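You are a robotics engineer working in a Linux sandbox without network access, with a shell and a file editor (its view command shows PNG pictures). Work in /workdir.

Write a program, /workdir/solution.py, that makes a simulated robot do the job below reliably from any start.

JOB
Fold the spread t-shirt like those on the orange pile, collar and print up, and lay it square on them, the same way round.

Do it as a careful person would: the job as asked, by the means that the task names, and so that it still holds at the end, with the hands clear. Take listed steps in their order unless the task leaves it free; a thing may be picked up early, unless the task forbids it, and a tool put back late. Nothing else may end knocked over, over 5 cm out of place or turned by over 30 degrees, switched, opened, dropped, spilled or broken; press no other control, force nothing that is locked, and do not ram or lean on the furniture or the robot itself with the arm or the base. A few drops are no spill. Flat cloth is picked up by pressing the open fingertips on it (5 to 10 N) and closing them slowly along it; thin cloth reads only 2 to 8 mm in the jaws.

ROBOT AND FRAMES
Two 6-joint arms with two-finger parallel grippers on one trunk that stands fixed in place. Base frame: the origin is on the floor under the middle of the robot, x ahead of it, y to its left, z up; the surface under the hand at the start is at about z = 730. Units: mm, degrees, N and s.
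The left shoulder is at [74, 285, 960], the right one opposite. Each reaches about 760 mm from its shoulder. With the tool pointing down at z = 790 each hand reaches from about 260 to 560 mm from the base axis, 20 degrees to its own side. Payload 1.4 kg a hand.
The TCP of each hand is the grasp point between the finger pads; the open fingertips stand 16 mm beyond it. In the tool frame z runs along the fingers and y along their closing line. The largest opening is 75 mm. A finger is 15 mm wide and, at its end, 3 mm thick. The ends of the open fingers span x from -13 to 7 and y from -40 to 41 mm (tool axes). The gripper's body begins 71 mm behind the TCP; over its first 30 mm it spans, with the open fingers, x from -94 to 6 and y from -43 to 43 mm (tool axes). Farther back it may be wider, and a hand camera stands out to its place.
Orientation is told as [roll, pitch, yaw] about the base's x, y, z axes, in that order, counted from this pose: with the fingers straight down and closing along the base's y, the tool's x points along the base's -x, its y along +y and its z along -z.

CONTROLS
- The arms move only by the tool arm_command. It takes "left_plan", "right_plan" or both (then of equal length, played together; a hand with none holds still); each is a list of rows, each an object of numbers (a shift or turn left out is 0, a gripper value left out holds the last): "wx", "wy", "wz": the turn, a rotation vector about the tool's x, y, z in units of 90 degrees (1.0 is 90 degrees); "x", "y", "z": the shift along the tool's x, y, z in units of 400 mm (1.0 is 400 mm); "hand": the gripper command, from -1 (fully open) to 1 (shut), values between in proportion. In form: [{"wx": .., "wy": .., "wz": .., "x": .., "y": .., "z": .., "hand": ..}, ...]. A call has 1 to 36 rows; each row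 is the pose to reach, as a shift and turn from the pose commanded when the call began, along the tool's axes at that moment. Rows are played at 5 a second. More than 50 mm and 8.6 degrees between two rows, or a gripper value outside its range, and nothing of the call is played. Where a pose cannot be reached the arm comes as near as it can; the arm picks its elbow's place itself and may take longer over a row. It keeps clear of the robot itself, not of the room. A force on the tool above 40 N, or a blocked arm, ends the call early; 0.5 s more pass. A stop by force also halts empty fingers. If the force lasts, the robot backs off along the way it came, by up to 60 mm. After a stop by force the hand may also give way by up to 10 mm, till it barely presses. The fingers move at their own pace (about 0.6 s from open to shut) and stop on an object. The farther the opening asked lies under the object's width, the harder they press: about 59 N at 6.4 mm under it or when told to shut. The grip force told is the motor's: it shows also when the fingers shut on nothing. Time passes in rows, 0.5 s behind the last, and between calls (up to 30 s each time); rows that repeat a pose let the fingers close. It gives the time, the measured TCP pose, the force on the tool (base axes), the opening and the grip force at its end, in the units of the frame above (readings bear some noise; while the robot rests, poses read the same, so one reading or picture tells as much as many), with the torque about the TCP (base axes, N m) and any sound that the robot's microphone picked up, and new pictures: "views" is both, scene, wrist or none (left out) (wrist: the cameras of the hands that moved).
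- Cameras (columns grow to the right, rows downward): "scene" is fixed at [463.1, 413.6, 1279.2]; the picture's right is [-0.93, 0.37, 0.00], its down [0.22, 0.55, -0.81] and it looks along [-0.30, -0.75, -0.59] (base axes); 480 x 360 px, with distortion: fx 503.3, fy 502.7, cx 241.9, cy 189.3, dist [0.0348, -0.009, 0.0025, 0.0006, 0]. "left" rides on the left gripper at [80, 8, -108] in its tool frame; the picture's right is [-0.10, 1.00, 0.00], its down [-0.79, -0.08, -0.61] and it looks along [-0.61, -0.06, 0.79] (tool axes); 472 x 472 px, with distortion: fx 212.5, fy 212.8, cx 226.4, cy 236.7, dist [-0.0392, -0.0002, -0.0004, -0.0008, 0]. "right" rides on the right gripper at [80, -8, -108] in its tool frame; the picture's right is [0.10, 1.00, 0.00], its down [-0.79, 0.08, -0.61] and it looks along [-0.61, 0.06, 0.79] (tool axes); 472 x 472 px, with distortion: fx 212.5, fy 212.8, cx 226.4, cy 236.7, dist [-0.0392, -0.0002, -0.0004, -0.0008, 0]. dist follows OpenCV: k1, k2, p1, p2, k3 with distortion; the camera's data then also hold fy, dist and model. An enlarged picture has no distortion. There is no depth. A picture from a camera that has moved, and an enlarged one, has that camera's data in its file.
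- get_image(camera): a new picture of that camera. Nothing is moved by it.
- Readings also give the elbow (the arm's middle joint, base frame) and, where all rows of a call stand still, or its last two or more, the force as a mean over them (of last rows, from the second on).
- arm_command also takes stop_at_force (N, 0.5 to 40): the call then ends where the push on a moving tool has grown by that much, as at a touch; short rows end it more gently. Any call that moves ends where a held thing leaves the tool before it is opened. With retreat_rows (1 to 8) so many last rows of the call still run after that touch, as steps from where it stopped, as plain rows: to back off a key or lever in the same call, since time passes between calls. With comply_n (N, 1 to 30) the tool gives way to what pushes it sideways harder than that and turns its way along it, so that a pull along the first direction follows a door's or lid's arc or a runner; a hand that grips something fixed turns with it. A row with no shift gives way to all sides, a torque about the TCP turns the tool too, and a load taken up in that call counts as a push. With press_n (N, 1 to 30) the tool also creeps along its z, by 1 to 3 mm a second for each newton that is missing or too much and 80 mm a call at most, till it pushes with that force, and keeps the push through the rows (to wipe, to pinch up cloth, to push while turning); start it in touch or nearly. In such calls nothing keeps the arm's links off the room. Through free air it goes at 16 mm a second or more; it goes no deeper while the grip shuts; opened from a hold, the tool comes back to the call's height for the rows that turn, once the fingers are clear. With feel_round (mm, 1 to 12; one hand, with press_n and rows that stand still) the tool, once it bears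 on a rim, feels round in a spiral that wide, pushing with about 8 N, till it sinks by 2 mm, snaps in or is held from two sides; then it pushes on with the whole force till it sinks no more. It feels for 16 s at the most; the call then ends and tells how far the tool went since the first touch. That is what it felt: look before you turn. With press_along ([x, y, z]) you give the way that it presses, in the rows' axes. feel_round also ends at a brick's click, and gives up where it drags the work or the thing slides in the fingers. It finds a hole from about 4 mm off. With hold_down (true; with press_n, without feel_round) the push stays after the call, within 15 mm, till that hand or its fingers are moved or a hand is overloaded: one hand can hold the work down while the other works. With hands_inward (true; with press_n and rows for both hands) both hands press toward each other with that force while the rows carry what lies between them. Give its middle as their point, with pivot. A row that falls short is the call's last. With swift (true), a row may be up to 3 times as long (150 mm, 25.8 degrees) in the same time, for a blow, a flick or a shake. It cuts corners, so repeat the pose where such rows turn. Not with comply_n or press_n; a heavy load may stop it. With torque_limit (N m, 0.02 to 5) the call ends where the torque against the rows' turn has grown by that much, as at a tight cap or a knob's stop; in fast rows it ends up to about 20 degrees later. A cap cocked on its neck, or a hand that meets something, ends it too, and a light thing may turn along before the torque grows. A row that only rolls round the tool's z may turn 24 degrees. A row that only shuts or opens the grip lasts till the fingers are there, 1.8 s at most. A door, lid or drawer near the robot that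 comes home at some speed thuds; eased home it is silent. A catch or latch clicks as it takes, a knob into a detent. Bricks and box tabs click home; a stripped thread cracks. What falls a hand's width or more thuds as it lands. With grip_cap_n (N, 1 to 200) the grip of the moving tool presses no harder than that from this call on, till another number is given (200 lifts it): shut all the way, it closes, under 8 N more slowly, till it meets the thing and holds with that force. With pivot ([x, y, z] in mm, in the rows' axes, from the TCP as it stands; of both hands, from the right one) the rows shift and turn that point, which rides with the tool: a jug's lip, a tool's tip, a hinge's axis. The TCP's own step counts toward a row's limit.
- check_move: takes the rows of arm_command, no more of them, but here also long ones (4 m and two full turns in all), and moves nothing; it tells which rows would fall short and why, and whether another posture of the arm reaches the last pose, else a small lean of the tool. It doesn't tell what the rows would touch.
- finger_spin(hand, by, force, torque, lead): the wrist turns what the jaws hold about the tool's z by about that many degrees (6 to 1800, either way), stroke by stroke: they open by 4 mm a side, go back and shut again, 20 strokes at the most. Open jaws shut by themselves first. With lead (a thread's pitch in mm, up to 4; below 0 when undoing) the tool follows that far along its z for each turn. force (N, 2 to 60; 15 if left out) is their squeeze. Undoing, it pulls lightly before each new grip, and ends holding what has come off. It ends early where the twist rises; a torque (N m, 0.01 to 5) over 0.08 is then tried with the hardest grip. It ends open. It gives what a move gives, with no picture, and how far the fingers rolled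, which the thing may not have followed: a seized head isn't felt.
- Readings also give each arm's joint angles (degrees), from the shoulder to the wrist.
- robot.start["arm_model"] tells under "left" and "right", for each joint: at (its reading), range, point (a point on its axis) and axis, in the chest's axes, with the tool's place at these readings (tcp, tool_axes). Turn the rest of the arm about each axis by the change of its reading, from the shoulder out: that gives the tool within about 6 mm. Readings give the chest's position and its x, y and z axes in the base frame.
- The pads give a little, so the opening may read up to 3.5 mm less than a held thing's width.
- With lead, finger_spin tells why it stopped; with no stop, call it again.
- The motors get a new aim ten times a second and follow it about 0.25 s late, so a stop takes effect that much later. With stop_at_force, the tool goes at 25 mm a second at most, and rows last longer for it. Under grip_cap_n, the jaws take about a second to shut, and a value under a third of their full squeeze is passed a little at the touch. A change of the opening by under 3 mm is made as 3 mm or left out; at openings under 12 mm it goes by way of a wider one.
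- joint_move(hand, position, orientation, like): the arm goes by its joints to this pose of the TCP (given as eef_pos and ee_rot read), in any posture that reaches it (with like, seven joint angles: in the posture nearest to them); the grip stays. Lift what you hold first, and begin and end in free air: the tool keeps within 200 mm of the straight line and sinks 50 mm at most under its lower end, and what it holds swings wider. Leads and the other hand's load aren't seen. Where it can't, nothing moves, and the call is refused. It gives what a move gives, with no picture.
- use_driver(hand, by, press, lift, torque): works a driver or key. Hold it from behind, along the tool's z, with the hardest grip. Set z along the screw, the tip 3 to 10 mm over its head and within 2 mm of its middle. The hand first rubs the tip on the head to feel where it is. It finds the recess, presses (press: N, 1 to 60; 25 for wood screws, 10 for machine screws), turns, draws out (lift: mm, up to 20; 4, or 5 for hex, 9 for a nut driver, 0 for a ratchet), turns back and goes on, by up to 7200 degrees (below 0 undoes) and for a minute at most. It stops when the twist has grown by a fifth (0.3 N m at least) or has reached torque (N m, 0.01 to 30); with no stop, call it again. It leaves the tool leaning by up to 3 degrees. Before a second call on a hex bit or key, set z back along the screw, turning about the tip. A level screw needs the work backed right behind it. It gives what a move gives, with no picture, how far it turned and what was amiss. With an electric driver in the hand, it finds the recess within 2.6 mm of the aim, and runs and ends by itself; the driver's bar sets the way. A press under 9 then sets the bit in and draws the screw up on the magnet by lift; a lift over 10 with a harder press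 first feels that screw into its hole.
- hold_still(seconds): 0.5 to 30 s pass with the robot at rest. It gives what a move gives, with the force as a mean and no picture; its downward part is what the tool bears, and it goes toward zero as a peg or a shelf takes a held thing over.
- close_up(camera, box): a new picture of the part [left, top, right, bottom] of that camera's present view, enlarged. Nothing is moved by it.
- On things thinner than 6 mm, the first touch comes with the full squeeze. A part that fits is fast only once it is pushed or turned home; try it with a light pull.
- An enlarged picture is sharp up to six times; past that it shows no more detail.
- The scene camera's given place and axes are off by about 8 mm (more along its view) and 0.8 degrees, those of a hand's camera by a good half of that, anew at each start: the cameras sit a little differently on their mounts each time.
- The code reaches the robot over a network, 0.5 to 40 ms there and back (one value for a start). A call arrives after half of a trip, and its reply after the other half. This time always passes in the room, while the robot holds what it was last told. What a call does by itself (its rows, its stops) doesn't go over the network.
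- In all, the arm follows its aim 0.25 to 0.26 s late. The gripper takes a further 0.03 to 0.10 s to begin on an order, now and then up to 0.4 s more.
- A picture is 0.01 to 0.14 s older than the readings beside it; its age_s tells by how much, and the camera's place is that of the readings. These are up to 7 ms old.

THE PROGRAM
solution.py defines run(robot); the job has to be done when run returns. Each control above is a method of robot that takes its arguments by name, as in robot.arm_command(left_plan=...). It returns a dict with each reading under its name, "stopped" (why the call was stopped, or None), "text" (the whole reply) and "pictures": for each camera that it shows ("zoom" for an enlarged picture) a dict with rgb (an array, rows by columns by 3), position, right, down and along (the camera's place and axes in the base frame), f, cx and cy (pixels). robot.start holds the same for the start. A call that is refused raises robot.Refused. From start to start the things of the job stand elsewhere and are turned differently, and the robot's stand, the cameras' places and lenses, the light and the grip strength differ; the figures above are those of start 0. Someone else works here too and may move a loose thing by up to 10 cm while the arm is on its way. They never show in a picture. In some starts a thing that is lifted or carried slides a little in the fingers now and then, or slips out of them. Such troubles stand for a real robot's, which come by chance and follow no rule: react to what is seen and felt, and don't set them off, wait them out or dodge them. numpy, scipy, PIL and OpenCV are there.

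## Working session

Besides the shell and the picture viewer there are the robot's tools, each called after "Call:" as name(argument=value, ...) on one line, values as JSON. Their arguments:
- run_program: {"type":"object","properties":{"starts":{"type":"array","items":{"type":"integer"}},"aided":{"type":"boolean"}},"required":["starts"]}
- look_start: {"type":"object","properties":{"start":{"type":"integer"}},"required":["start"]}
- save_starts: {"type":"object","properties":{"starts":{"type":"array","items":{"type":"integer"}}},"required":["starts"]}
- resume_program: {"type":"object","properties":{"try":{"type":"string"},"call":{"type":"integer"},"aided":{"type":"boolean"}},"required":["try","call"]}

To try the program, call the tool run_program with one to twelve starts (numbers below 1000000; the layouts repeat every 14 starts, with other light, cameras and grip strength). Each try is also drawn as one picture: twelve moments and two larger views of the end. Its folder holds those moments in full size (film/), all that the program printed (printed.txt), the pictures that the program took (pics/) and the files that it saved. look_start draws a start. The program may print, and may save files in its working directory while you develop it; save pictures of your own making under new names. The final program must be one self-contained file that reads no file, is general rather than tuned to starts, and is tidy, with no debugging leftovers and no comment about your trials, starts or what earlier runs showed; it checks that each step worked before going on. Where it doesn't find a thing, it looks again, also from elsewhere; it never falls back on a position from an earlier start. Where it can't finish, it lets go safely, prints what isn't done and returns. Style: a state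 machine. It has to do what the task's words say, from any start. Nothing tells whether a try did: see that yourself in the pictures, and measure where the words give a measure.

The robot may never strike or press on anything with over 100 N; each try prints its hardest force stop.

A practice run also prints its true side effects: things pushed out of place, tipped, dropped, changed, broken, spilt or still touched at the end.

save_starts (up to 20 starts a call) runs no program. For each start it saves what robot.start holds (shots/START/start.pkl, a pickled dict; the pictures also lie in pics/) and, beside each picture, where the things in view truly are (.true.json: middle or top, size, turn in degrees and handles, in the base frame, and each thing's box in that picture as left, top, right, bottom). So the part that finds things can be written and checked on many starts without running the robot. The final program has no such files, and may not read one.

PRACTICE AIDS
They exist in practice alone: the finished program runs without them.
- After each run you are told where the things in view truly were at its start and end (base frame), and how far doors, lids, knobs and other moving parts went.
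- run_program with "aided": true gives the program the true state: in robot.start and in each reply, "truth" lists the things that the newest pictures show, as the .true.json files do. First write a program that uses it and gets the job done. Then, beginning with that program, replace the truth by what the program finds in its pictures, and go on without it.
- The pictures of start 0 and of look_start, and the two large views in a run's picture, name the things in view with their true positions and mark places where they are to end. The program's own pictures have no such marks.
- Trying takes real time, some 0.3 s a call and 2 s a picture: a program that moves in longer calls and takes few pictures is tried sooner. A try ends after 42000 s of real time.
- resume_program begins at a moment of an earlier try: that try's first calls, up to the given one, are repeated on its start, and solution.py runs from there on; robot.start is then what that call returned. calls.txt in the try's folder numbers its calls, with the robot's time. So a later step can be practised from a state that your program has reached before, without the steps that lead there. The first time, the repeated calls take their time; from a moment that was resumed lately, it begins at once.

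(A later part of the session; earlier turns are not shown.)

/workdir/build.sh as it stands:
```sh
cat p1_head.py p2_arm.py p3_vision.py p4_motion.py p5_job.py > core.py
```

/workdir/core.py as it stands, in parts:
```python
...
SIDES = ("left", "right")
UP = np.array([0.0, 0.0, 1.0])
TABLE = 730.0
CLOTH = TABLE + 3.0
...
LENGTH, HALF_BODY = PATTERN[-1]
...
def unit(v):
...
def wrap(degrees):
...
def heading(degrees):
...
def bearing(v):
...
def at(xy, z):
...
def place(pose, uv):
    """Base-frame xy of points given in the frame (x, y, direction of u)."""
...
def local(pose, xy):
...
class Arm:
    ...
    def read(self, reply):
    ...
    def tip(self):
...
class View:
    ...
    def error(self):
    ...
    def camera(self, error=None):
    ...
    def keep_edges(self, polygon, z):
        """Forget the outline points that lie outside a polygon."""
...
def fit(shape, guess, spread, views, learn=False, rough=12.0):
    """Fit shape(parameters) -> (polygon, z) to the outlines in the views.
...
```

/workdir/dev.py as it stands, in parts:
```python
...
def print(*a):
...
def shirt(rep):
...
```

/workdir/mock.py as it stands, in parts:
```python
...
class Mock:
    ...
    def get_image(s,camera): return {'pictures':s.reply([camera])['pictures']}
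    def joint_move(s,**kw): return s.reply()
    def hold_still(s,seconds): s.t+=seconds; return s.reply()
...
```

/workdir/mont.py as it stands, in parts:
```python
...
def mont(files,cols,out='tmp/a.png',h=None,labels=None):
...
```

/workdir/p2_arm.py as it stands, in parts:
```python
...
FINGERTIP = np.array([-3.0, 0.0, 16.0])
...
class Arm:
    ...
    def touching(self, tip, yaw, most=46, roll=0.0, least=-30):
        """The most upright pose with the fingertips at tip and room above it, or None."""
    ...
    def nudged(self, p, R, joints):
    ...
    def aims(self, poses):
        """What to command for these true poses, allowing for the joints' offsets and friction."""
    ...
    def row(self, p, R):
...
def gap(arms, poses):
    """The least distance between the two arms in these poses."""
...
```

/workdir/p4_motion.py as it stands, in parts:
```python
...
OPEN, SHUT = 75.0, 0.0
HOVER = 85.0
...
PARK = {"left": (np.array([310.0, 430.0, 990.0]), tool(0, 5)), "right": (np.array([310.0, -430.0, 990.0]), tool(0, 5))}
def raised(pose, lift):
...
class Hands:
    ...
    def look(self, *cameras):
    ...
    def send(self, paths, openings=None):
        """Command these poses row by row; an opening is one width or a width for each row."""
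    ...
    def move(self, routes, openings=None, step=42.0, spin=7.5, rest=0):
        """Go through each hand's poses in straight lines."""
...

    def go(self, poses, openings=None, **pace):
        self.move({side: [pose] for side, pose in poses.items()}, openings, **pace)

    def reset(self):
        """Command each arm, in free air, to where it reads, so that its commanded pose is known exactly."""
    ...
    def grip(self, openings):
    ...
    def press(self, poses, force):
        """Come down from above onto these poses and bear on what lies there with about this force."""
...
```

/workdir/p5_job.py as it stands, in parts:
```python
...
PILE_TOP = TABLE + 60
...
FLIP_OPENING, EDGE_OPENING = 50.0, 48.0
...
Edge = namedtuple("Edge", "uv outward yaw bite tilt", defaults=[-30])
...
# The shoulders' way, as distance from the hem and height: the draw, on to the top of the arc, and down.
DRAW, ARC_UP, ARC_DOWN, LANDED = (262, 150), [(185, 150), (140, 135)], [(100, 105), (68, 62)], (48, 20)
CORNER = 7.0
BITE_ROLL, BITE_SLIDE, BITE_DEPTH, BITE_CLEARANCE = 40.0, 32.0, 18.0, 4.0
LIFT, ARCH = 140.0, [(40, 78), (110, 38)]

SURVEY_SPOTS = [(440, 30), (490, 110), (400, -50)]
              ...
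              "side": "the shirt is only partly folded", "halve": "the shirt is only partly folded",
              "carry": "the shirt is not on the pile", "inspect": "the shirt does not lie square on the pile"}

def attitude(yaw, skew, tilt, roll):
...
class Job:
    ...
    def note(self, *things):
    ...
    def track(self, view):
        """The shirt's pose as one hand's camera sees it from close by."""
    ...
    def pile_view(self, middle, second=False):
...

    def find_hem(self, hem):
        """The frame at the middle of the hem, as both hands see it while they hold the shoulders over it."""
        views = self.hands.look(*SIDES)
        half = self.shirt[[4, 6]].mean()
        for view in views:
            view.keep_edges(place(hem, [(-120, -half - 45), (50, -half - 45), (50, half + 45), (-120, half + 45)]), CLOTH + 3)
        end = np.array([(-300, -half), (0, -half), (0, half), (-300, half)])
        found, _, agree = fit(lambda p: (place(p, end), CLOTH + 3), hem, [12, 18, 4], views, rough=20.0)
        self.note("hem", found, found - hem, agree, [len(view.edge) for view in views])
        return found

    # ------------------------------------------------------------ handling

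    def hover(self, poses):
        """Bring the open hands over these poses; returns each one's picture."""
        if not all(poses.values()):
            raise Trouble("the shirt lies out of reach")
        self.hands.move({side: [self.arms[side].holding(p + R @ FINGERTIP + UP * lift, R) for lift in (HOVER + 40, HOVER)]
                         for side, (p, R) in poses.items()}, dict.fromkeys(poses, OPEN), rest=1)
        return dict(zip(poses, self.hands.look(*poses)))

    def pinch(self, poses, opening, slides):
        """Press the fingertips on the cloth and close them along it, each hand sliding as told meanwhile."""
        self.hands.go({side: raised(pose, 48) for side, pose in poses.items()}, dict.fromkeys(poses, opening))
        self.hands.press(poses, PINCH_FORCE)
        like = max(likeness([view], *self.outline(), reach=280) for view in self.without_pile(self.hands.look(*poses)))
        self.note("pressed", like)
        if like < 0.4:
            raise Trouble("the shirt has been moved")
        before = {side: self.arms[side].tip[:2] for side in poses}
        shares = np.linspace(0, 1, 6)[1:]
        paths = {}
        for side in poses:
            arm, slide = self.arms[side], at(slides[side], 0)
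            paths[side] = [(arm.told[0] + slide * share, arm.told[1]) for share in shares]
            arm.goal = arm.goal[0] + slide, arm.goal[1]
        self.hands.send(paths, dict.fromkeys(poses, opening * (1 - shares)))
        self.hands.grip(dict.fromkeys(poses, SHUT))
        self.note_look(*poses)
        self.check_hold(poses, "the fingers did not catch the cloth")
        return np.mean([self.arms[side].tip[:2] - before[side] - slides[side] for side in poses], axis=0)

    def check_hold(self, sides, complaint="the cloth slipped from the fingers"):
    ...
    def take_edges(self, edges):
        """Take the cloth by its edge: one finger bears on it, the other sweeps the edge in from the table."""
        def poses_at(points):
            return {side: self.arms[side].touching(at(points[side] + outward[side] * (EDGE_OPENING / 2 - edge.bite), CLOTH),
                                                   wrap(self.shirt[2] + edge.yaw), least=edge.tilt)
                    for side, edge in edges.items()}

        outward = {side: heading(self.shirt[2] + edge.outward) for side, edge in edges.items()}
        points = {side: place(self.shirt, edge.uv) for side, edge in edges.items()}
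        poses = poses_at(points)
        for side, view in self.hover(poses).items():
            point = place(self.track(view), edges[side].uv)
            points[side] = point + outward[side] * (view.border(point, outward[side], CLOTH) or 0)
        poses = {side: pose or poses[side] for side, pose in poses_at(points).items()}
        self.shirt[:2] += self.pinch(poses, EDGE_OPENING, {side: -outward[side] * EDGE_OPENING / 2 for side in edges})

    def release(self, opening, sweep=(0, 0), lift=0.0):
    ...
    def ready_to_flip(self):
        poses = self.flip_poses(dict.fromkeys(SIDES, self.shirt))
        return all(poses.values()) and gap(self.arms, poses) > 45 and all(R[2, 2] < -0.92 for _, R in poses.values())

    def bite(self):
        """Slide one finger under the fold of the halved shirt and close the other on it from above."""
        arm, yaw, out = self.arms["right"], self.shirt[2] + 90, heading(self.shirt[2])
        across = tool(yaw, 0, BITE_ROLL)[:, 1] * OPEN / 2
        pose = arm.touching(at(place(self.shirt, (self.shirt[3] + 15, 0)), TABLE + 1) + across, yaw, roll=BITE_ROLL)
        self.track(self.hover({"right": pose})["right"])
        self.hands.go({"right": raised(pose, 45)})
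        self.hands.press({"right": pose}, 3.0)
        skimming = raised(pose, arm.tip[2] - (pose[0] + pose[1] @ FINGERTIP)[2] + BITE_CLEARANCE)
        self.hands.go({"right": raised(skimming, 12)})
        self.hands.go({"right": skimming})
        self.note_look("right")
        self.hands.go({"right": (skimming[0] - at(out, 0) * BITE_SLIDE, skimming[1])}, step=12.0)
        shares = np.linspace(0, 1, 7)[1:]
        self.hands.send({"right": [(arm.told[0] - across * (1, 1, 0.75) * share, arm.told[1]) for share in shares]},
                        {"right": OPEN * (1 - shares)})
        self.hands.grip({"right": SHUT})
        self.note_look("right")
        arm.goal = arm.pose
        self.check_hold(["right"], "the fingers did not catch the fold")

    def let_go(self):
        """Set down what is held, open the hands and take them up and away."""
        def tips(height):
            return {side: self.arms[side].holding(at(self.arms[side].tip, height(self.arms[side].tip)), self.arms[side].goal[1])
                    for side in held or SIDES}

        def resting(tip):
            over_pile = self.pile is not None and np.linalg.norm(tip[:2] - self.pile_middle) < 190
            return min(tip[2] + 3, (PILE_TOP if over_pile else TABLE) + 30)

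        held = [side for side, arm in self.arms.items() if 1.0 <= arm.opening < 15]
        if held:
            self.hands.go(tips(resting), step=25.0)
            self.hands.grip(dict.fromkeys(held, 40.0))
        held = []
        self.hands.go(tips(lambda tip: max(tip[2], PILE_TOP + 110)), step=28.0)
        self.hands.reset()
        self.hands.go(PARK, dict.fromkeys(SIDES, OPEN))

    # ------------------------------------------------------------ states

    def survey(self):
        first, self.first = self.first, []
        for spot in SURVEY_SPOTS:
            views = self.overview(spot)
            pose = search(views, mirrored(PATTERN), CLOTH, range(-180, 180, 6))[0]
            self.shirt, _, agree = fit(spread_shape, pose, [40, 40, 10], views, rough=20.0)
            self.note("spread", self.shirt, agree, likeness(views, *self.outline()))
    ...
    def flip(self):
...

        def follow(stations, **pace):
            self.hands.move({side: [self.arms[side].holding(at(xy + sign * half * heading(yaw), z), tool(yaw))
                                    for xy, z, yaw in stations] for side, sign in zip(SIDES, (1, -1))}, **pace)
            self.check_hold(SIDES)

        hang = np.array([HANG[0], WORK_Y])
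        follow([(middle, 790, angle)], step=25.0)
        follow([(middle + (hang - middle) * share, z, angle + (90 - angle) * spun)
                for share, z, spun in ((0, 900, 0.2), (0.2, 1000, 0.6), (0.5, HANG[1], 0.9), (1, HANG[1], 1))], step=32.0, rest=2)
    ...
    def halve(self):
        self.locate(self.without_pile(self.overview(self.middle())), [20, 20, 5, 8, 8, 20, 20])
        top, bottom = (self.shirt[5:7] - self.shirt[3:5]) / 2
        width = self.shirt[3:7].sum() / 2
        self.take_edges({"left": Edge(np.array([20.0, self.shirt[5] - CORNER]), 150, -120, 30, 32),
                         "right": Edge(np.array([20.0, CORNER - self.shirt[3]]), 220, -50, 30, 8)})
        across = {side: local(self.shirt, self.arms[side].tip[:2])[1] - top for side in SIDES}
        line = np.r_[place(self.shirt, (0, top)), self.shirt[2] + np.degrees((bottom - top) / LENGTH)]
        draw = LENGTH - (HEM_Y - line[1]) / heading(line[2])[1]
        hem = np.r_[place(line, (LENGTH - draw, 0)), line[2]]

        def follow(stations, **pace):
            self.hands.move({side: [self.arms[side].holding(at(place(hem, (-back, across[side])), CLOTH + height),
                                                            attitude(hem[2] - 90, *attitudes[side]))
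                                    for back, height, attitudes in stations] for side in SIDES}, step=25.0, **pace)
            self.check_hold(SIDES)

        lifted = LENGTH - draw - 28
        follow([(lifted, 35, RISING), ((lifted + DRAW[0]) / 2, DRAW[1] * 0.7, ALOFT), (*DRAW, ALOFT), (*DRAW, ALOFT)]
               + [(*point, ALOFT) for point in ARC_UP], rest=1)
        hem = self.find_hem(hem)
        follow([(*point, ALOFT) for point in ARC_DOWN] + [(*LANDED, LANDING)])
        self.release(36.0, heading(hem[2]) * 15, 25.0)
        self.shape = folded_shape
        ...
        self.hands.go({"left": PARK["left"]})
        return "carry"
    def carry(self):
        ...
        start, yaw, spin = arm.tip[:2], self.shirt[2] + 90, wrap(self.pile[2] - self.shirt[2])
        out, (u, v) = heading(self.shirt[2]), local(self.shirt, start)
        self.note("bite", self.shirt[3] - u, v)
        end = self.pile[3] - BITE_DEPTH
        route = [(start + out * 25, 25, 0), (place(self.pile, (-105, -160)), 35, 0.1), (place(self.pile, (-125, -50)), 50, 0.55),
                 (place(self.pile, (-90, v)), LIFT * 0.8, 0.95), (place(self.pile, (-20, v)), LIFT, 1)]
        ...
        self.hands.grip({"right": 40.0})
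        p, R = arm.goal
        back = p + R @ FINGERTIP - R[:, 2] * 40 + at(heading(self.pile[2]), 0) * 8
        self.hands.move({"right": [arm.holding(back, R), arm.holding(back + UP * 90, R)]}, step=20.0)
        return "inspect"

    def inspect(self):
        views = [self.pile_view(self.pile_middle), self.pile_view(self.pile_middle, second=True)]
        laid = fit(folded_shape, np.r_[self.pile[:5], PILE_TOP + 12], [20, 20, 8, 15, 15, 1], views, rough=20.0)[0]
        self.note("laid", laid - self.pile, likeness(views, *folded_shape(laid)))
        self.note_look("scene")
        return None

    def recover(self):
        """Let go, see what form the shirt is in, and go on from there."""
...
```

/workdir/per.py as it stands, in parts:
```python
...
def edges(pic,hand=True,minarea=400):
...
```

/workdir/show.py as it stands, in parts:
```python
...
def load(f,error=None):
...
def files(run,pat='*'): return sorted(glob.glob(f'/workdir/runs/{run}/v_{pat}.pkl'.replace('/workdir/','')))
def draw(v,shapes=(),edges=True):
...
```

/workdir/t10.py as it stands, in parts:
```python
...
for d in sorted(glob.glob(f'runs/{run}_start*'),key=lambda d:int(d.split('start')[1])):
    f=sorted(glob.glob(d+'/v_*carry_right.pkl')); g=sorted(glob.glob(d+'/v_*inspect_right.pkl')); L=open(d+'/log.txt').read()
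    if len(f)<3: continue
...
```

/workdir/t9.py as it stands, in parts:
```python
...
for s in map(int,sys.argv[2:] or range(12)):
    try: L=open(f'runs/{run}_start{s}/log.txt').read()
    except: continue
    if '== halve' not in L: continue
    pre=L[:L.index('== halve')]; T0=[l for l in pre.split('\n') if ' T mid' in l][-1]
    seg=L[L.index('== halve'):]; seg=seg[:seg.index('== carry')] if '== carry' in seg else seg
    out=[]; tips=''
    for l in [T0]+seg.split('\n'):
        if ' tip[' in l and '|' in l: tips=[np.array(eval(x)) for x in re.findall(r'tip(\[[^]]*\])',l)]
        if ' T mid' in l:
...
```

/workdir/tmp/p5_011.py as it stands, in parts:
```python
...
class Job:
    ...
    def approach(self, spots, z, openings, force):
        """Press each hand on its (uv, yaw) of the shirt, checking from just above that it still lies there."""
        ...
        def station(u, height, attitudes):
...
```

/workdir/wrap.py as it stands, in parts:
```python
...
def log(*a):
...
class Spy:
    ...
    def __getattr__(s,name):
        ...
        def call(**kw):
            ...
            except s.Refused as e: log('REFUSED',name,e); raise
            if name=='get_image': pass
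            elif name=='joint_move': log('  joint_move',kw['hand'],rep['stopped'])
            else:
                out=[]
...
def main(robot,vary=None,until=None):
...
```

View /workdir/tmp/a.png

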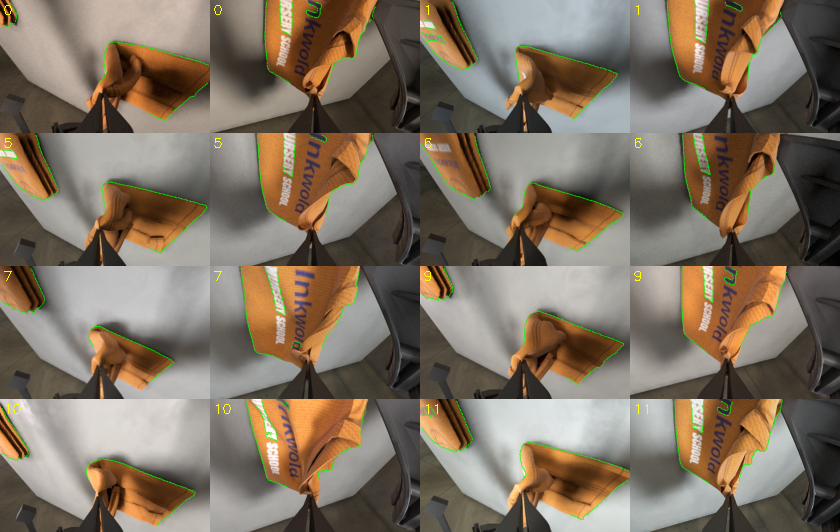

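```bash
cd /workdir; python - <<'E'
import pickle,re,numpy as np
from core import *
np.set_printoptions(precision=0,suppress=True,linewidth=200)
for run,ss in (('015',(0,1,2,3,4,5,6,7,9,10,11)),):
  for s in ss:
    L=open(f'runs/{run}_start{s}/log.txt').read(); seg=L[L.index('== halve'):L.index('== carry')]
    num=lambda l:np.array(re.findall(r'-?\d+\.?\d*',l),float)
    sh=num([l for l in seg.split('\n') if '> located' in l][0])[:7]
    tr=[num(l)[:3] for l in seg.split('\n') if '> tracked' in l]
    tips=[[np.array(eval(x)) for x in re.findall(r'tip(\[[^]]*\])',l)] for l in seg.split('\n') if ' tip[' in l and '|' in l]
    T=[num(l)[7:11].reshape(2,2).mean(0) for l in seg.split('\n') if ' T mid' in l]
    pre=[local(sh,t[:2]) for t in tips[5]]; k=[i for i,t in enumerate(tips) if t[0][2]>840 and i>5][0]; post=[local(sh,t[:2]) for t in tips[k-1]]
    print(s,'press L',pre[0],'R',pre[1],'shut L',post[0],'R',post[1],'du %+.0f'%(post[0][0]-post[1][0]),'trk',tr[0][:2],tr[1][:2],'edges',sh[[5,3]],'dz aloft',tips[k][0][2]-tips[k][1][2],'hem dx',np.diff([T[0][0],[t for t in T if t[1]<150][0][0]]))
E
```

```text
0 press L [31. 69.] R [ 34. -63.] shut L [35. 53.] R [ 43. -56.] du -8 trk [-2.  5.] [-4.  6.] edges [78. 86.] dz aloft -3 hem dx [8.]
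1 press L [34. 86.] R [ 37. -56.] shut L [39. 69.] R [ 47. -50.] du -8 trk [-6.  5.] [-5.  7.] edges [93. 78.] dz aloft -4 hem dx [15.]
2 press L [44. 65.] R [ 40. -57.] shut L [46. 50.] R [ 52. -50.] du -6 trk [-1. 10.] [-3. 12.] edges [83. 73.] dz aloft -2 hem dx [6.]
3 press L [51. 98.] R [ 30. -32.] shut L [54. 84.] R [ 39. -26.] du +14 trk [-6. 10.] [-8. 10.] edges [114.  52.] dz aloft -5 hem dx [12.]
4 press L [39. 60.] R [ 29. -71.] shut L [46. 43.] R [ 40. -63.] du +6 trk [-2.  4.] [-0.  3.] edges [72. 87.] dz aloft -2 hem dx [-1.]
5 press L [33. 84.] R [ 34. -71.] shut L [38. 67.] R [ 45. -63.] du -7 trk [-11.   6.] [-4.  7.] edges [81. 89.] dz aloft -3 hem dx [8.]
6 press L [21. 68.] R [ 34. -72.] shut L [28. 53.] R [ 44. -63.] du -17 trk [-6.  2.] [-3.  6.] edges [72. 91.] dz aloft -4 hem dx [28.]
7 press L [23. 84.] R [ 41. -64.] shut L [26. 68.] R [ 50. -57.] du -24 trk [-9. -2.] [-3.  8.] edges [87. 86.] dz aloft -1 hem dx [52.]
9 press L [29. 82.] R [ 35. -66.] shut L [35. 65.] R [ 45. -59.] du -10 trk [-7.  4.] [-2.  7.] edges [86. 87.] dz aloft -2 hem dx [20.]
10 press L [25. 89.] R [ 31. -72.] shut L [31. 74.] R [ 43. -64.] du -12 trk [-6. -1.] [2. 5.] edges [95. 86.] dz aloft -3 hem dx [16.]
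11 press L [31. 83.] R [ 36. -66.] shut L [35. 65.] R [ 46. -60.] du -11 trk [-4.  2.] [0. 8.] edges [90. 83.] dz aloft -5 hem dx [9.]
```

```bash
cd /workdir; cat > t11.py <<'E'
from show import *
import re
np.set_printoptions(precision=0)
run=sys.argv[1]; ims=[]
for s in range(12):
    fs=files(f'{run}_start{s}','*halve_[lr]*')
    if len(fs)<10: continue
    t,state,blob=pickle.load(open(glob.glob(f'runs/{run}_start{s}/state_*_carry.pkl')[0],'rb')); job=pickle.loads(blob)
    L=open(f'runs/{run}_start{s}/log.txt').read(); n=np.array(re.findall(r'-?\d+\.?\d*',[l for l in L.split('\n') if '> hem' in l][0]),float); hem=n[:3]-n[3:6]; half=84
    v=load(fs[8]); T=[t for t in v.d['truth'] if 'neck' in t][0]; c=np.array(T['corners']); c=c[np.argsort(-c[:,1])[:2]]; c=c[np.argsort(c[:,0])]
    v.keep_edges(place(hem, [(-120, -half - 45), (50, -half - 45), (50, half + 45), (-120, half + 45)]), CLOTH + 3)
    out=[]
    for z in (3,8):
        shape=lambda p:(place(p,np.array([(-300,-p[3]),(0,-p[3]),(0,p[3]),(-300,p[3])])),CLOTH+z)
        f,_,ag=fit(shape,np.r_[hem,half],[15,18,4,3],[v],rough=20.); out+= [f[:2]-c[:,:2].mean(0),round(f[2]-90-bearing(c[1]-c[0]),1),round(f[3])]
    print(s,c.ravel(),'old',n[:2]-c[:,:2].mean(0),*out,ag.round(2)*100,'cam',v.camera()[0])
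    ims.append(draw(v,[shape(f),(c[:,:2],733)])[60:300,150:])
mont(ims,4)
E
python t11.py 015
```

```text
0 [394. 117. 733. 567. 117. 735.] old [25.  0.] [  7. -10.] -0.5 90 [  4. -12.] -0.4 88 [100.] cam [315.   9. 942.]
1 [400.  85. 736. 566.  81. 741.] old [23.  8.] [9. 1.] 0.8 85 [ 6. -0.] 0.8 84 [100.] cam [308.   9. 930.]
2 [391.  96. 733. 560. 108. 739.] old [4. 4.] [ 3. -4.] -1.1 88 [ 1. -5.] -1.1 86 [97.] cam [324.   5. 943.]
3 [403.  95. 732. 563. 129. 745.] old [ 6. -5.] [  5. -10.] -5.2 85 [  2. -12.] -5.1 84 [88.] cam [324.   2. 954.]
4 [390.  91. 732. 561. 105. 735.] old [-2. -3.] [  0. -10.] -1.5 90 [ -2. -11.] -1.5 88 [99.] cam [321.   6. 929.]
5 [397. 102. 732. 558. 109. 733.] old [ 4. -1.] [ 6. -5.] -1.1 87 [ 3. -7.] -1.1 86 [100.] cam [299.   7. 941.]
6 [434. 116. 739. 601. 107. 739.] old [-9.  3.] [-9. -3.] 0.5 86 [-12.  -5.] 0.6 85 [100.] cam [307.  13. 957.]
7 [443.  81. 739. 609.  60. 734.] old [-0. 12.] [ 5. -2.] 0.5 82 [ 2. -4.] 0.5 83 [100.] cam [298.  12. 928.]
9 [431. 107. 733. 599.  86. 738.] old [12. 18.] [-7.  6.] 1.1 86 [-10.   4.] 1.1 84 [100.] cam [308.  16. 961.]
10 [433. 113. 732. 584. 100. 742.] old [1. 1.] [ 4. -5.] -2.0 83 [ 1. -7.] -2.0 83 [100.] cam [294.  27. 931.]
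11 [409. 112. 738. 569. 109. 743.] old [ 5. -2.] [ 3. -7.] -0.8 88 [ 0. -8.] -0.8 87 [100.] cam [311.  14. 944.]
```

View /workdir/tmp/a.png

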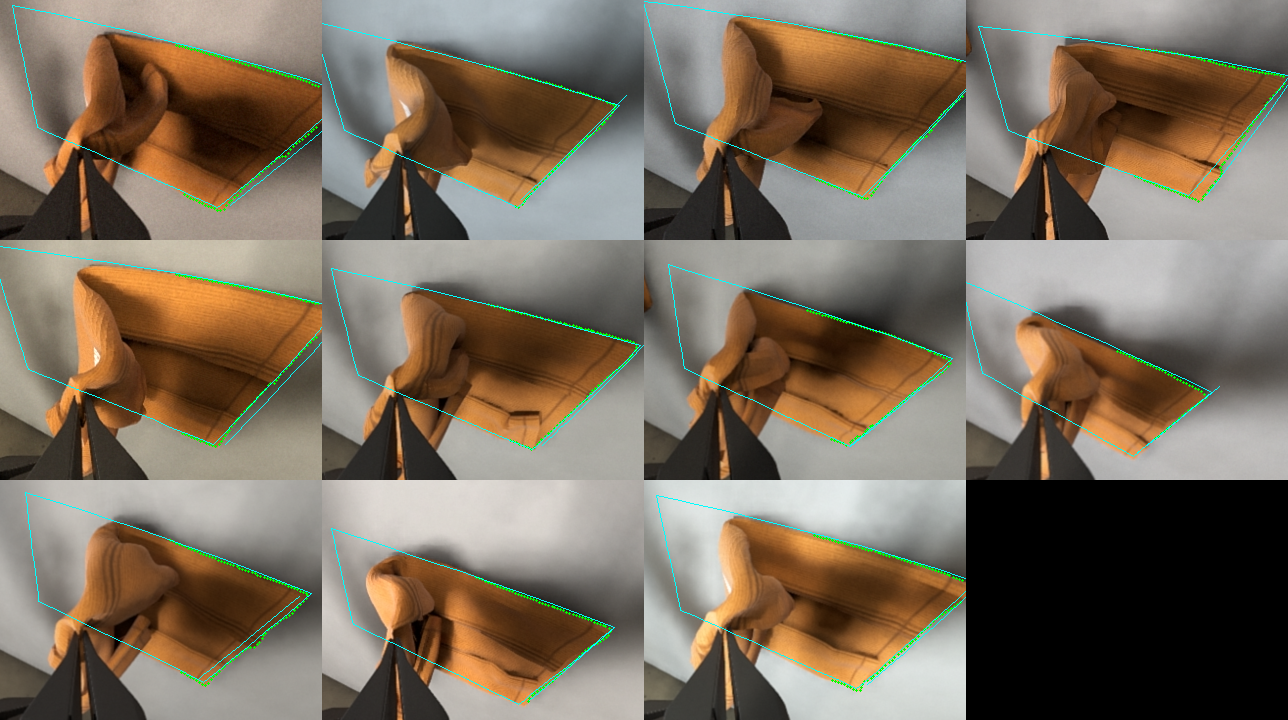

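```bash
cd /workdir; cat > t12.py <<'E'
from show import *
import re
np.set_printoptions(precision=0)
run=sys.argv[1]; ims=[]
for s in range(12):
    fs=files(f'{run}_start{s}','*carry_right')
    if len(fs)<7: continue
    L=open(f'runs/{run}_start{s}/log.txt').read(); L=L[L.index('== carry'):]; sh=np.array(re.findall(r'-?\d+\.?\d*',[l for l in L.split('\n') if '> located' in l][0]),float)[:6]
    fr=np.r_[place(sh,(sh[3],0)),sh[2]]; half=85; out=[]
    for idx in ([2,3],[4],[5],[6]):
        vs=[load(fs[i]) for i in idx]
        for v in vs: v.keep_edges(place(fr, [(-90, -half - 35), (35, -half - 35), (35, half + 35), (-90, half + 35)]), CLOTH + 7)
        shape=lambda p:(place(p,np.array([(-300,-p[3]),(0,-p[3]),(0,p[3]),(-300,p[3])])),CLOTH+6)
        f,_,ag=fit(shape,np.r_[fr,half],[12,12,5,2],vs,rough=15.)
        v=vs[0]; T=[t for t in v.d['truth'] if 'neck' in t][0]; c=np.array(T['corners']); c=c[np.argsort(c[:,1])[:2]]; c=c[np.argsort(c[:,0])]
        out+=['|',local(fr,f[:2]),round(f[2]-fr[2]),round(f[3])]+(['tip',local(f,v.arm.tip[:2])] if idx[0]>4 else ['err',f[:2]-c[:,:2].mean(0)])
        if s in (0,4,5,7): ims.append(draw(v,[shape(f)])[20:300,90:370])
    print(s,*out)
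mont(ims,4)
E
python t12.py 015
```

```text
0 | [-1.  2.] 1 92 err [ 4. -3.] | [5. 0.] 0 90 err [ 2. -8.] | [-1. -3.] 1 85 tip [-13.   0.] | [-1.  6.] 6 85 tip [-25.   5.]
1 | [0. 1.] 0 91 err [12. -0.] | [2. 0.] 0 90 err [11. -3.] | [-2. -3.] 1 84 tip [-11.  -2.] | [-8. 14.] 10 85 tip [-18.  -1.]
2 | [-1.  3.] 1 90 err [-2.  4.] | [-3.  0.] 0 89 err [-5.  6.] | [-6.  0.] 1 86 tip [-7. -4.] | [-7. 18.] 9 84 tip [-19.  -5.]
3 | [-0.  2.] 0 89 err [-3. -5.] | [2. 1.] -2 89 err [-3. -7.] | [3. 0.] 0 88 tip [-16.  -2.] | [-14.  13.] 12 85 tip [-13.  -2.]
4 | [-1.  2.] 0 88 err [-7. -6.] | [3. 3.] -1 88 err [-6. -9.] | [-1. -1.] 0 83 tip [-13.  -4.] | [-6. 11.] 7 85 tip [-20.   1.]
5 | [ 0. -1.] -1 95 err [ 3. -7.] | [-1. -7.] -5 86 err [-3. -6.] | [-3. -3.] -2 85 tip [-10.  -0.] | [-22.  10.] 16 85 tip [-3. -0.]
6 | [1. 1.] -1 90 err [-8. -2.] | [5. 2.] -3 89 err [-7. -5.] | [-6. -3.] 0 81 tip [-8.  5.] | [-1.  7.] 4 85 tip [-26.   2.]
7 | [-1. -0.] -4 89 err [15.  1.] | [ 2. -4.] -11 87 err [12. -2.] | [-10.  -4.] -2 81 tip [-3.  0.] | [-28.  11.] 14 85 tip [ 2. -3.]
9 | [-1.  2.] 1 93 err [-5.  2.] | [ -3. -10.] -2 82 err [-17.   5.] | [-0. -1.] 1 90 tip [-13.  -0.] | [-16.   0.] 5 85 tip [-10.   9.]
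10 | [0. 1.] 0 91 err [-1. -5.] | [-7. -5.] -5 82 err [-7.  3.] | [-10.  -0.] -2 85 tip [-3. -3.] | [-17.  -1.] -4 85 tip [-10.   7.]
11 | [1. 3.] -1 89 err [-4. -1.] | [-6. -1.] -1 81 err [-8.  5.] | [-7.  3.] -1 83 tip [-6. -9.] | [-23.  19.] 15 84 tip [-14.  -9.]
```

View /workdir/tmp/a.png

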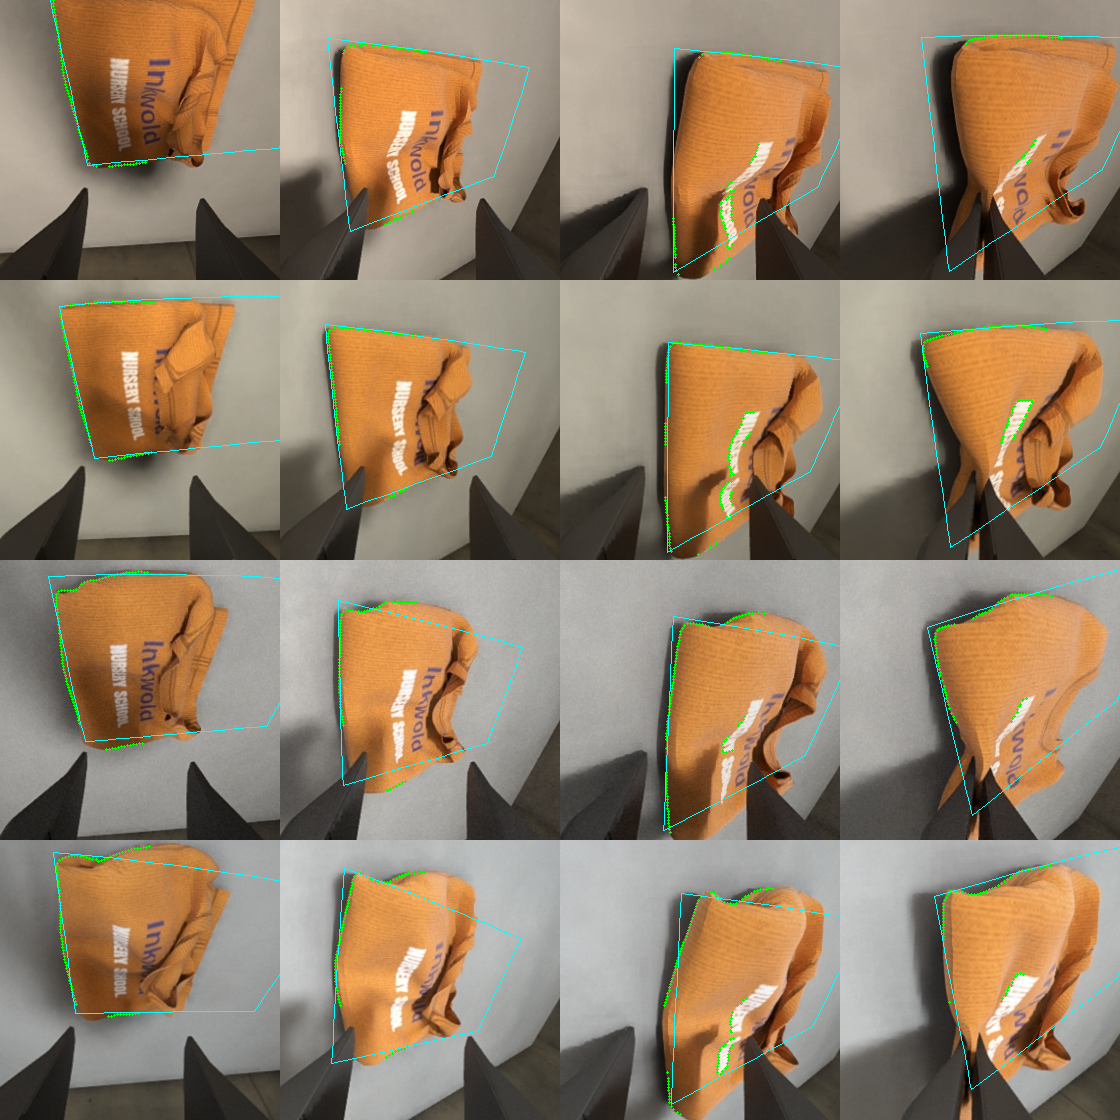

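```bash
cd /workdir; cp p5_job.py tmp/p5_015.py
python - <<'E'
s=open('p5_job.py').read()
def rep(a,b):
    global s
    assert s.count(a)==1,(s.count(a),a); s=s.replace(a,b)
rep("(48, 20)\nCORNER = 7.0\n","(41, 20)\nPIVOT = 185.0  # the fold's distance from the hem\nCORNER, CORNER_BITE = 7.0, 30.0\n")
rep("LIFT, ARCH = 140.0, [(40, 78), (110, 38)]\n","""LIFT, ARCH = 140.0, [(45, 85), (110, 55)]
# A smoothing stroke: where on the laid shirt it begins, its direction, and how much of it one finger alone makes.
STROKES = [((70, 10), 90, 1), ((70, -10), -90, 1), ((130, 10), 90, 1), ((130, -10), -90, 1)]
STROKE_OPENING, STROKE_HEIGHT, STROKE_FORCE = 15.0, 10.0, 2.0
""")
a=s.index("    def find_hem"); b=s.index("    # ------------------------------------------------------------ handling")
s=s[:a]+'''    def find_hem(self, hem):
        """The frame at the middle of the hem, as the left hand sees it while the shoulders hang over it."""
        def end(p):
            return place(p, [(-300, -p[3]), (0, -p[3]), (0, p[3]), (-300, p[3])]), CLOTH + 6

        view, half = self.hands.look("left")[0], self.shirt[[4, 6]].mean()
        view.keep_edges(place(hem, [(-120, -half - 45), (50, -half - 45), (50, half + 45), (-120, half + 45)]), CLOTH)
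        found, _, agree = fit(end, np.r_[hem, half], [15, 18, 4, 3], [view], rough=20.0)
        self.note("hem", found[:3], found[:3] - hem, agree, len(view.edge))
        return found[:3] if agree[0] > 0.7 else hem

'''+s[b:]
rep('''        """Press the fingertips on the cloth and close them along it, each hand sliding as told meanwhile."""''',
'''        """Press the fingertips on the cloth and close them along it, each hand sliding as told meanwhile.

        Returns where the point that each hand holds lay before.
        """''')
rep("        before = {side: self.arms[side].tip[:2] for side in poses}\n","        held = {side: self.arms[side].tip[:2] + slides[side] for side in poses}\n")
rep("        return np.mean([self.arms[side].tip[:2] - before[side] - slides[side] for side in poses], axis=0)\n","        return held\n")
rep('''        """Take the cloth by its edge: one finger bears on it, the other sweeps the edge in from the table."""''',
'''        """Take the cloth by its edge: one finger bears on it, the other sweeps the edge in from the table.

        Returns the point of the shirt that each hand holds, and by how much the two hands' ideas of a place differ.
        """''')
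rep('''        poses = poses_at(points)
        for side, view in self.hover(poses).items():
            point = place(self.track(view), edges[side].uv)
''','''        poses, offsets = poses_at(points), {}
        for side, view in self.hover(poses).items():
            point = place(self.track(view), edges[side].uv)
            offsets[side] = point - points[side]
''')
rep('''        self.shirt[:2] += self.pinch(poses, EDGE_OPENING, {side: -outward[side] * EDGE_OPENING / 2 for side in edges})
''','''        held = self.pinch(poses, EDGE_OPENING, {side: -outward[side] * EDGE_OPENING / 2 for side in edges})
        grips = {side: local(self.shirt, held[side] - offsets[side]) for side in edges}
        self.shirt[:2] += np.mean([self.arms[side].tip[:2] - held[side] for side in edges], axis=0)
        return grips, {side: offsets[side] - np.mean(list(offsets.values()), axis=0) for side in edges}
''')
rep('''        return all(poses.values()) and gap(self.arms, poses) > 45 and all(R[2, 2] < -0.92 for _, R in poses.values())
''','''        if not all(poses.values()) or gap(self.arms, poses) < 45 or any(R[2, 2] > -0.92 for _, R in poses.values()):
            return False
        closer = {side: (p + (0, inward, 0), R) for (side, (p, R)), inward in zip(poses.items(), (-10, 10))}
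        return self.hands.possible({side: self.approach(side, pose) + [pose] for side, pose in closer.items()})
''')
rep('''    def hover(self, poses):''','''    def approach(self, side, pose):
        p, R = pose
        return [self.arms[side].holding(p + R @ FINGERTIP + UP * lift, R) for lift in (HOVER + 40, HOVER)]

    def hover(self, poses):''')
rep('''        self.hands.move({side: [self.arms[side].holding(p + R @ FINGERTIP + UP * lift, R) for lift in (HOVER + 40, HOVER)]
                         for side, (p, R) in poses.items()}, dict.fromkeys(poses, OPEN), rest=1)
''','''        self.hands.move({side: self.approach(side, pose) for side, pose in poses.items()}, dict.fromkeys(poses, OPEN), rest=1)
''')
rep('''        self.hands.send({"right": [(arm.told[0] - across * (1, 1, 0.75) * share, arm.told[1]) for share in shares]},
                        {"right": OPEN * (1 - shares)})
''','''        p, R = arm.goal
        self.hands.send({"right": arm.aims([(p - across * (1, 1, 0.75) * share, R) for share in shares])},
                        {"right": OPEN * (1 - shares)})
''')
rep('''    def let_go(self):''','''    def stroke(self, uv, direction, share):
        """Smooth the laid shirt: set the fingers on it and part them, so that one holds while the other brushes outward."""
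        arm, direction = self.arms["right"], self.pile[2] + direction
        pose = arm.touching(at(place(self.pile, uv), PILE_TOP + STROKE_HEIGHT), (direction % 180) - 90)
        widths = np.linspace(STROKE_OPENING, OPEN, 7)[1:]
        slides = [at(heading(direction), 0) * share * (width - STROKE_OPENING) / 2 for width in widths]
        self.hands.go({"right": raised(pose, 55)}, {"right": STROKE_OPENING})
        self.hands.press({"right": pose}, STROKE_FORCE)
        self.hands.send({"right": [(arm.told[0] + slide, arm.told[1]) for slide in slides]}, {"right": widths})
        arm.goal = pose[0] + slides[-1], pose[1]
        self.hands.go({"right": raised(arm.goal, 55)}, step=28.0)

    def let_go(self):''')
rep('''        self.take_edges({"left": Edge(np.array([20.0, self.shirt[5] - CORNER]), 150, -120, 30, 32),
                         "right": Edge(np.array([20.0, CORNER - self.shirt[3]]), 220, -50, 30, 8)})
        across = {side: local(self.shirt, self.arms[side].tip[:2])[1] - top for side in SIDES}
''','''        grips, offsets = self.take_edges({"left": Edge(np.array([20.0, self.shirt[5] - CORNER]), 150, -120, CORNER_BITE, 32),
                                          "right": Edge(np.array([20.0, CORNER - self.shirt[3]]), 220, -50, CORNER_BITE, 8)})
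        self.note("grips", *grips.values(), offsets["left"])
        shoulders = np.mean([u for u, _ in grips.values()])
''')
rep('''        def follow(stations, **pace):
            self.hands.move({side: [self.arms[side].holding(at(place(hem, (-back, across[side])), CLOTH + height),
                                                            attitude(hem[2] - 90, *attitudes[side]))
                                    for back, height, attitudes in stations] for side in SIDES}, step=25.0, **pace)
            self.check_hold(SIDES)

        lifted = LENGTH - draw - 28
''','''        def station(side, back, height, attitudes):
            """A hand that holds the cloth nearer to the collar keeps farther from the fold, so that both sides are taut."""
            (u, v), radius = grips[side], np.array([back - PIVOT, height])
            back, height = (back, height) + unit(radius) * (shoulders - u)
            return self.arms[side].holding(at(place(hem, (-back, v - top)) + offsets[side], CLOTH + height),
                                           attitude(hem[2] - 90, *attitudes[side]))

        def follow(stations, **pace):
            self.hands.move({side: [station(side, *point) for point in stations] for side in SIDES}, step=25.0, **pace)
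            self.check_hold(SIDES)

        lifted = LENGTH - draw - shoulders + 15
''')
rep('''        out, (u, v) = heading(self.shirt[2]), local(self.shirt, start)
        self.note("bite", self.shirt[3] - u, v)
''','''        out, (u, v) = heading(self.shirt[2]), local(self.shirt, start)
        self.note("bite", self.shirt[3] - u, v)
        v = 0
''')
rep('''        self.hands.move({"right": [arm.holding(back, R), arm.holding(back + UP * 90, R)]}, step=20.0)
        return "inspect"
''','''        self.hands.move({"right": [arm.holding(back, R), arm.holding(back + UP * 90, R)]}, step=20.0)
        return "smooth"

    def smooth(self):
        self.pile_view(self.pile_middle), self.pile_view(self.pile_middle, second=True)
        for k, stroke in enumerate(STROKES):
            self.stroke(*stroke)
            if k % 2 and k < len(STROKES) - 1:
                self.pile_view(self.pile_middle)
        return "inspect"
''')
rep('''"carry": "the shirt is not on the pile", ''','''"carry": "the shirt is not on the pile", "smooth": "the shirt is not smoothed", ''')
a=s.index("    def let_go"); b=s.index("    # ------------------------------------------------------------ states")
s=s[:a]+'''    def let_go(self):
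        """Set down what is held, open the hands and take them up and apart."""
        def move_tips(shifts):
            self.hands.go({side: self.arms[side].holding(self.arms[side].tip + shift, self.arms[side].goal[1])
                           for side, shift in shifts.items()}, step=25.0)

        def drop(tip):
            over_pile = self.pile is not None and np.linalg.norm(tip[:2] - self.pile_middle) < 190
            return UP * min((PILE_TOP if over_pile else TABLE) + 30 - tip[2], 3)

        holding = {side: drop(arm.tip) for side, arm in self.arms.items() if 1.0 <= arm.opening < 10}
        if holding:
            move_tips(holding)
            self.hands.grip(dict.fromkeys(holding, 40.0))
        for level, apart in ((TABLE + 70, 0), (PILE_TOP + 110, 50)):
            move_tips({side: (0, sign * apart, max(level - self.arms[side].tip[2], 0)) for side, sign in zip(SIDES, (1, -1))})
        self.hands.reset()
        self.hands.go(PARK, dict.fromkeys(SIDES, OPEN))

'''+s[b:]
open('p5_job.py','w').write(s)
s=open('p4_motion.py').read()
rep('''    def go(self, poses''','''    def possible(self, routes):
        """True if the robot itself sees no trouble in going through these poses."""
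        plans = {side + "_plan": [arm.row(*arm.nudged(*pose, -arm.error[:6])) for pose in routes[side]]
                 for side, arm in self.arms.items()}
        return "fall short" not in self.robot.check_move(**plans)["text"]

    def go(self, poses''')
open('p4_motion.py','w').write(s)
s=open('mock.py').read()
rep("    def joint_move","    def check_move(s,**kw): return {'text':'every row is in reach'}\n    def joint_move")
open('mock.py','w').write(s)
s=open('wrap.py').read()
rep("            if name=='get_image': pass\n","            if name=='get_image': pass\n            elif name=='check_move': log('  check',rep['text'][:200]); return rep\n")
open('wrap.py','w').write(s)
E
cat > solution.py <<'E'
import sys; sys.path.insert(0,'/workdir')
import wrap, core
SYM=dict(STROKES=[((65,0),90,0),((110,0),90,0),((150,0),90,0),((65,0),90,0)])
DIA=dict(STROKES=[((85,10),120,1),((85,-10),-120,1),((135,10),90,1),((135,-10),-90,1)])
OUT=dict(STROKES=[((125,12),90,1),((125,-12),-90,1),((65,20),100,1),((65,-20),-100,1)])
B22=dict(CORNER_BITE=22,LANDED=(34,20))
LO=dict(ARCH=[(42,80),(110,46)])
LIGHT=dict(STROKE_HEIGHT=16,STROKE_FORCE=1); HARD=dict(STROKE_HEIGHT=6,STROKE_FORCE=4)
V={0:dict(),1:dict(SYM),2:dict(DIA,**B22),3:dict(OUT,**LO),4:dict(LIGHT,**B22),5:dict(SYM,**HARD,**LO),
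   6:dict(DIA,**LIGHT),7:dict(OUT,**LIGHT,**B22,**LO),8:dict(HARD),9:dict(SYM,**LIGHT,**B22),10:dict(DIA,**HARD,**LO),11:dict(OUT,**B22,CORNER=4)}
D={k:getattr(core,k) for v in V.values() for k in v}
def vary(s):
    v=V.get(s%14,{})
    for k,x in {**D,**v}.items(): setattr(core,k,x)
    return {k:x for k,x in v.items()}
def run(robot): wrap.main(robot,vary)
E
sh build.sh; (VARY=1 timeout 560 python mock.py q 0 1 2 3 4 5 6 > tmp/m1.txt 2>&1 &  VARY=1 timeout 560 python mock.py q 7 8 9 10 11 12 13 > tmp/m2.txt 2>&1; wait); cat tmp/m1.txt tmp/m2.txt
```

```text
0 t=174 calls 117 pics 44 survey:46 shift:160 flip:75 side:54 halve:15 carry:291 smooth:534 inspect:536
1 t=172 calls 118 pics 44 survey:62 shift:170 flip:80 side:55 halve:13 carry:291 smooth:483 inspect:528
2 t=172 calls 115 pics 44 survey:48 shift:163 flip:80 side:59 halve:21 carry:296 smooth:492 inspect:523
3 t=171 calls 117 pics 44 survey:73 shift:173 flip:75 side:57 halve:16 carry:293 smooth:500 inspect:524
4 t=166 calls 106 pics 44 survey:47 shift:163 flip:66 side:55 halve:27 carry:292 smooth:506 inspect:534
5 t=170 calls 115 pics 44 survey:74 shift:172 flip:76 side:56 halve:17 carry:294 smooth:480 inspect:528
6 t=165 calls 105 pics 44 survey:82 shift:174 flip:54 side:57 halve:19 carry:289 smooth:499 inspect:524
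7 t=165 calls 106 pics 44 survey:54 shift:167 flip:78 side:56 halve:20 carry:291 smooth:499 inspect:527
8 t=182 calls 125 pics 47 survey:58 shift:128 flip:76 side:54 halve:13 carry:289 smooth:473 inspect:530
9 t=164 calls 104 pics 44 survey:46 shift:164 flip:86 side:56 halve:19 carry:288 smooth:512 inspect:534
10 t=177 calls 120 pics 44 survey:60 shift:169 flip:81 side:56 halve:14 carry:287 smooth:535 inspect:535
11 t=185 calls 126 pics 47 survey:67 shift:170 flip:102 side:55 halve:26 carry:290 smooth:472 inspect:527
12 t=174 calls 119 pics 44 survey:43 shift:163 flip:68 side:55 halve:15 carry:287 smooth:508 inspect:531
13 t=173 calls 117 pics 44 survey:40 shift:155 flip:81 side:56 halve:14 carry:287 smooth:510 inspect:534
```

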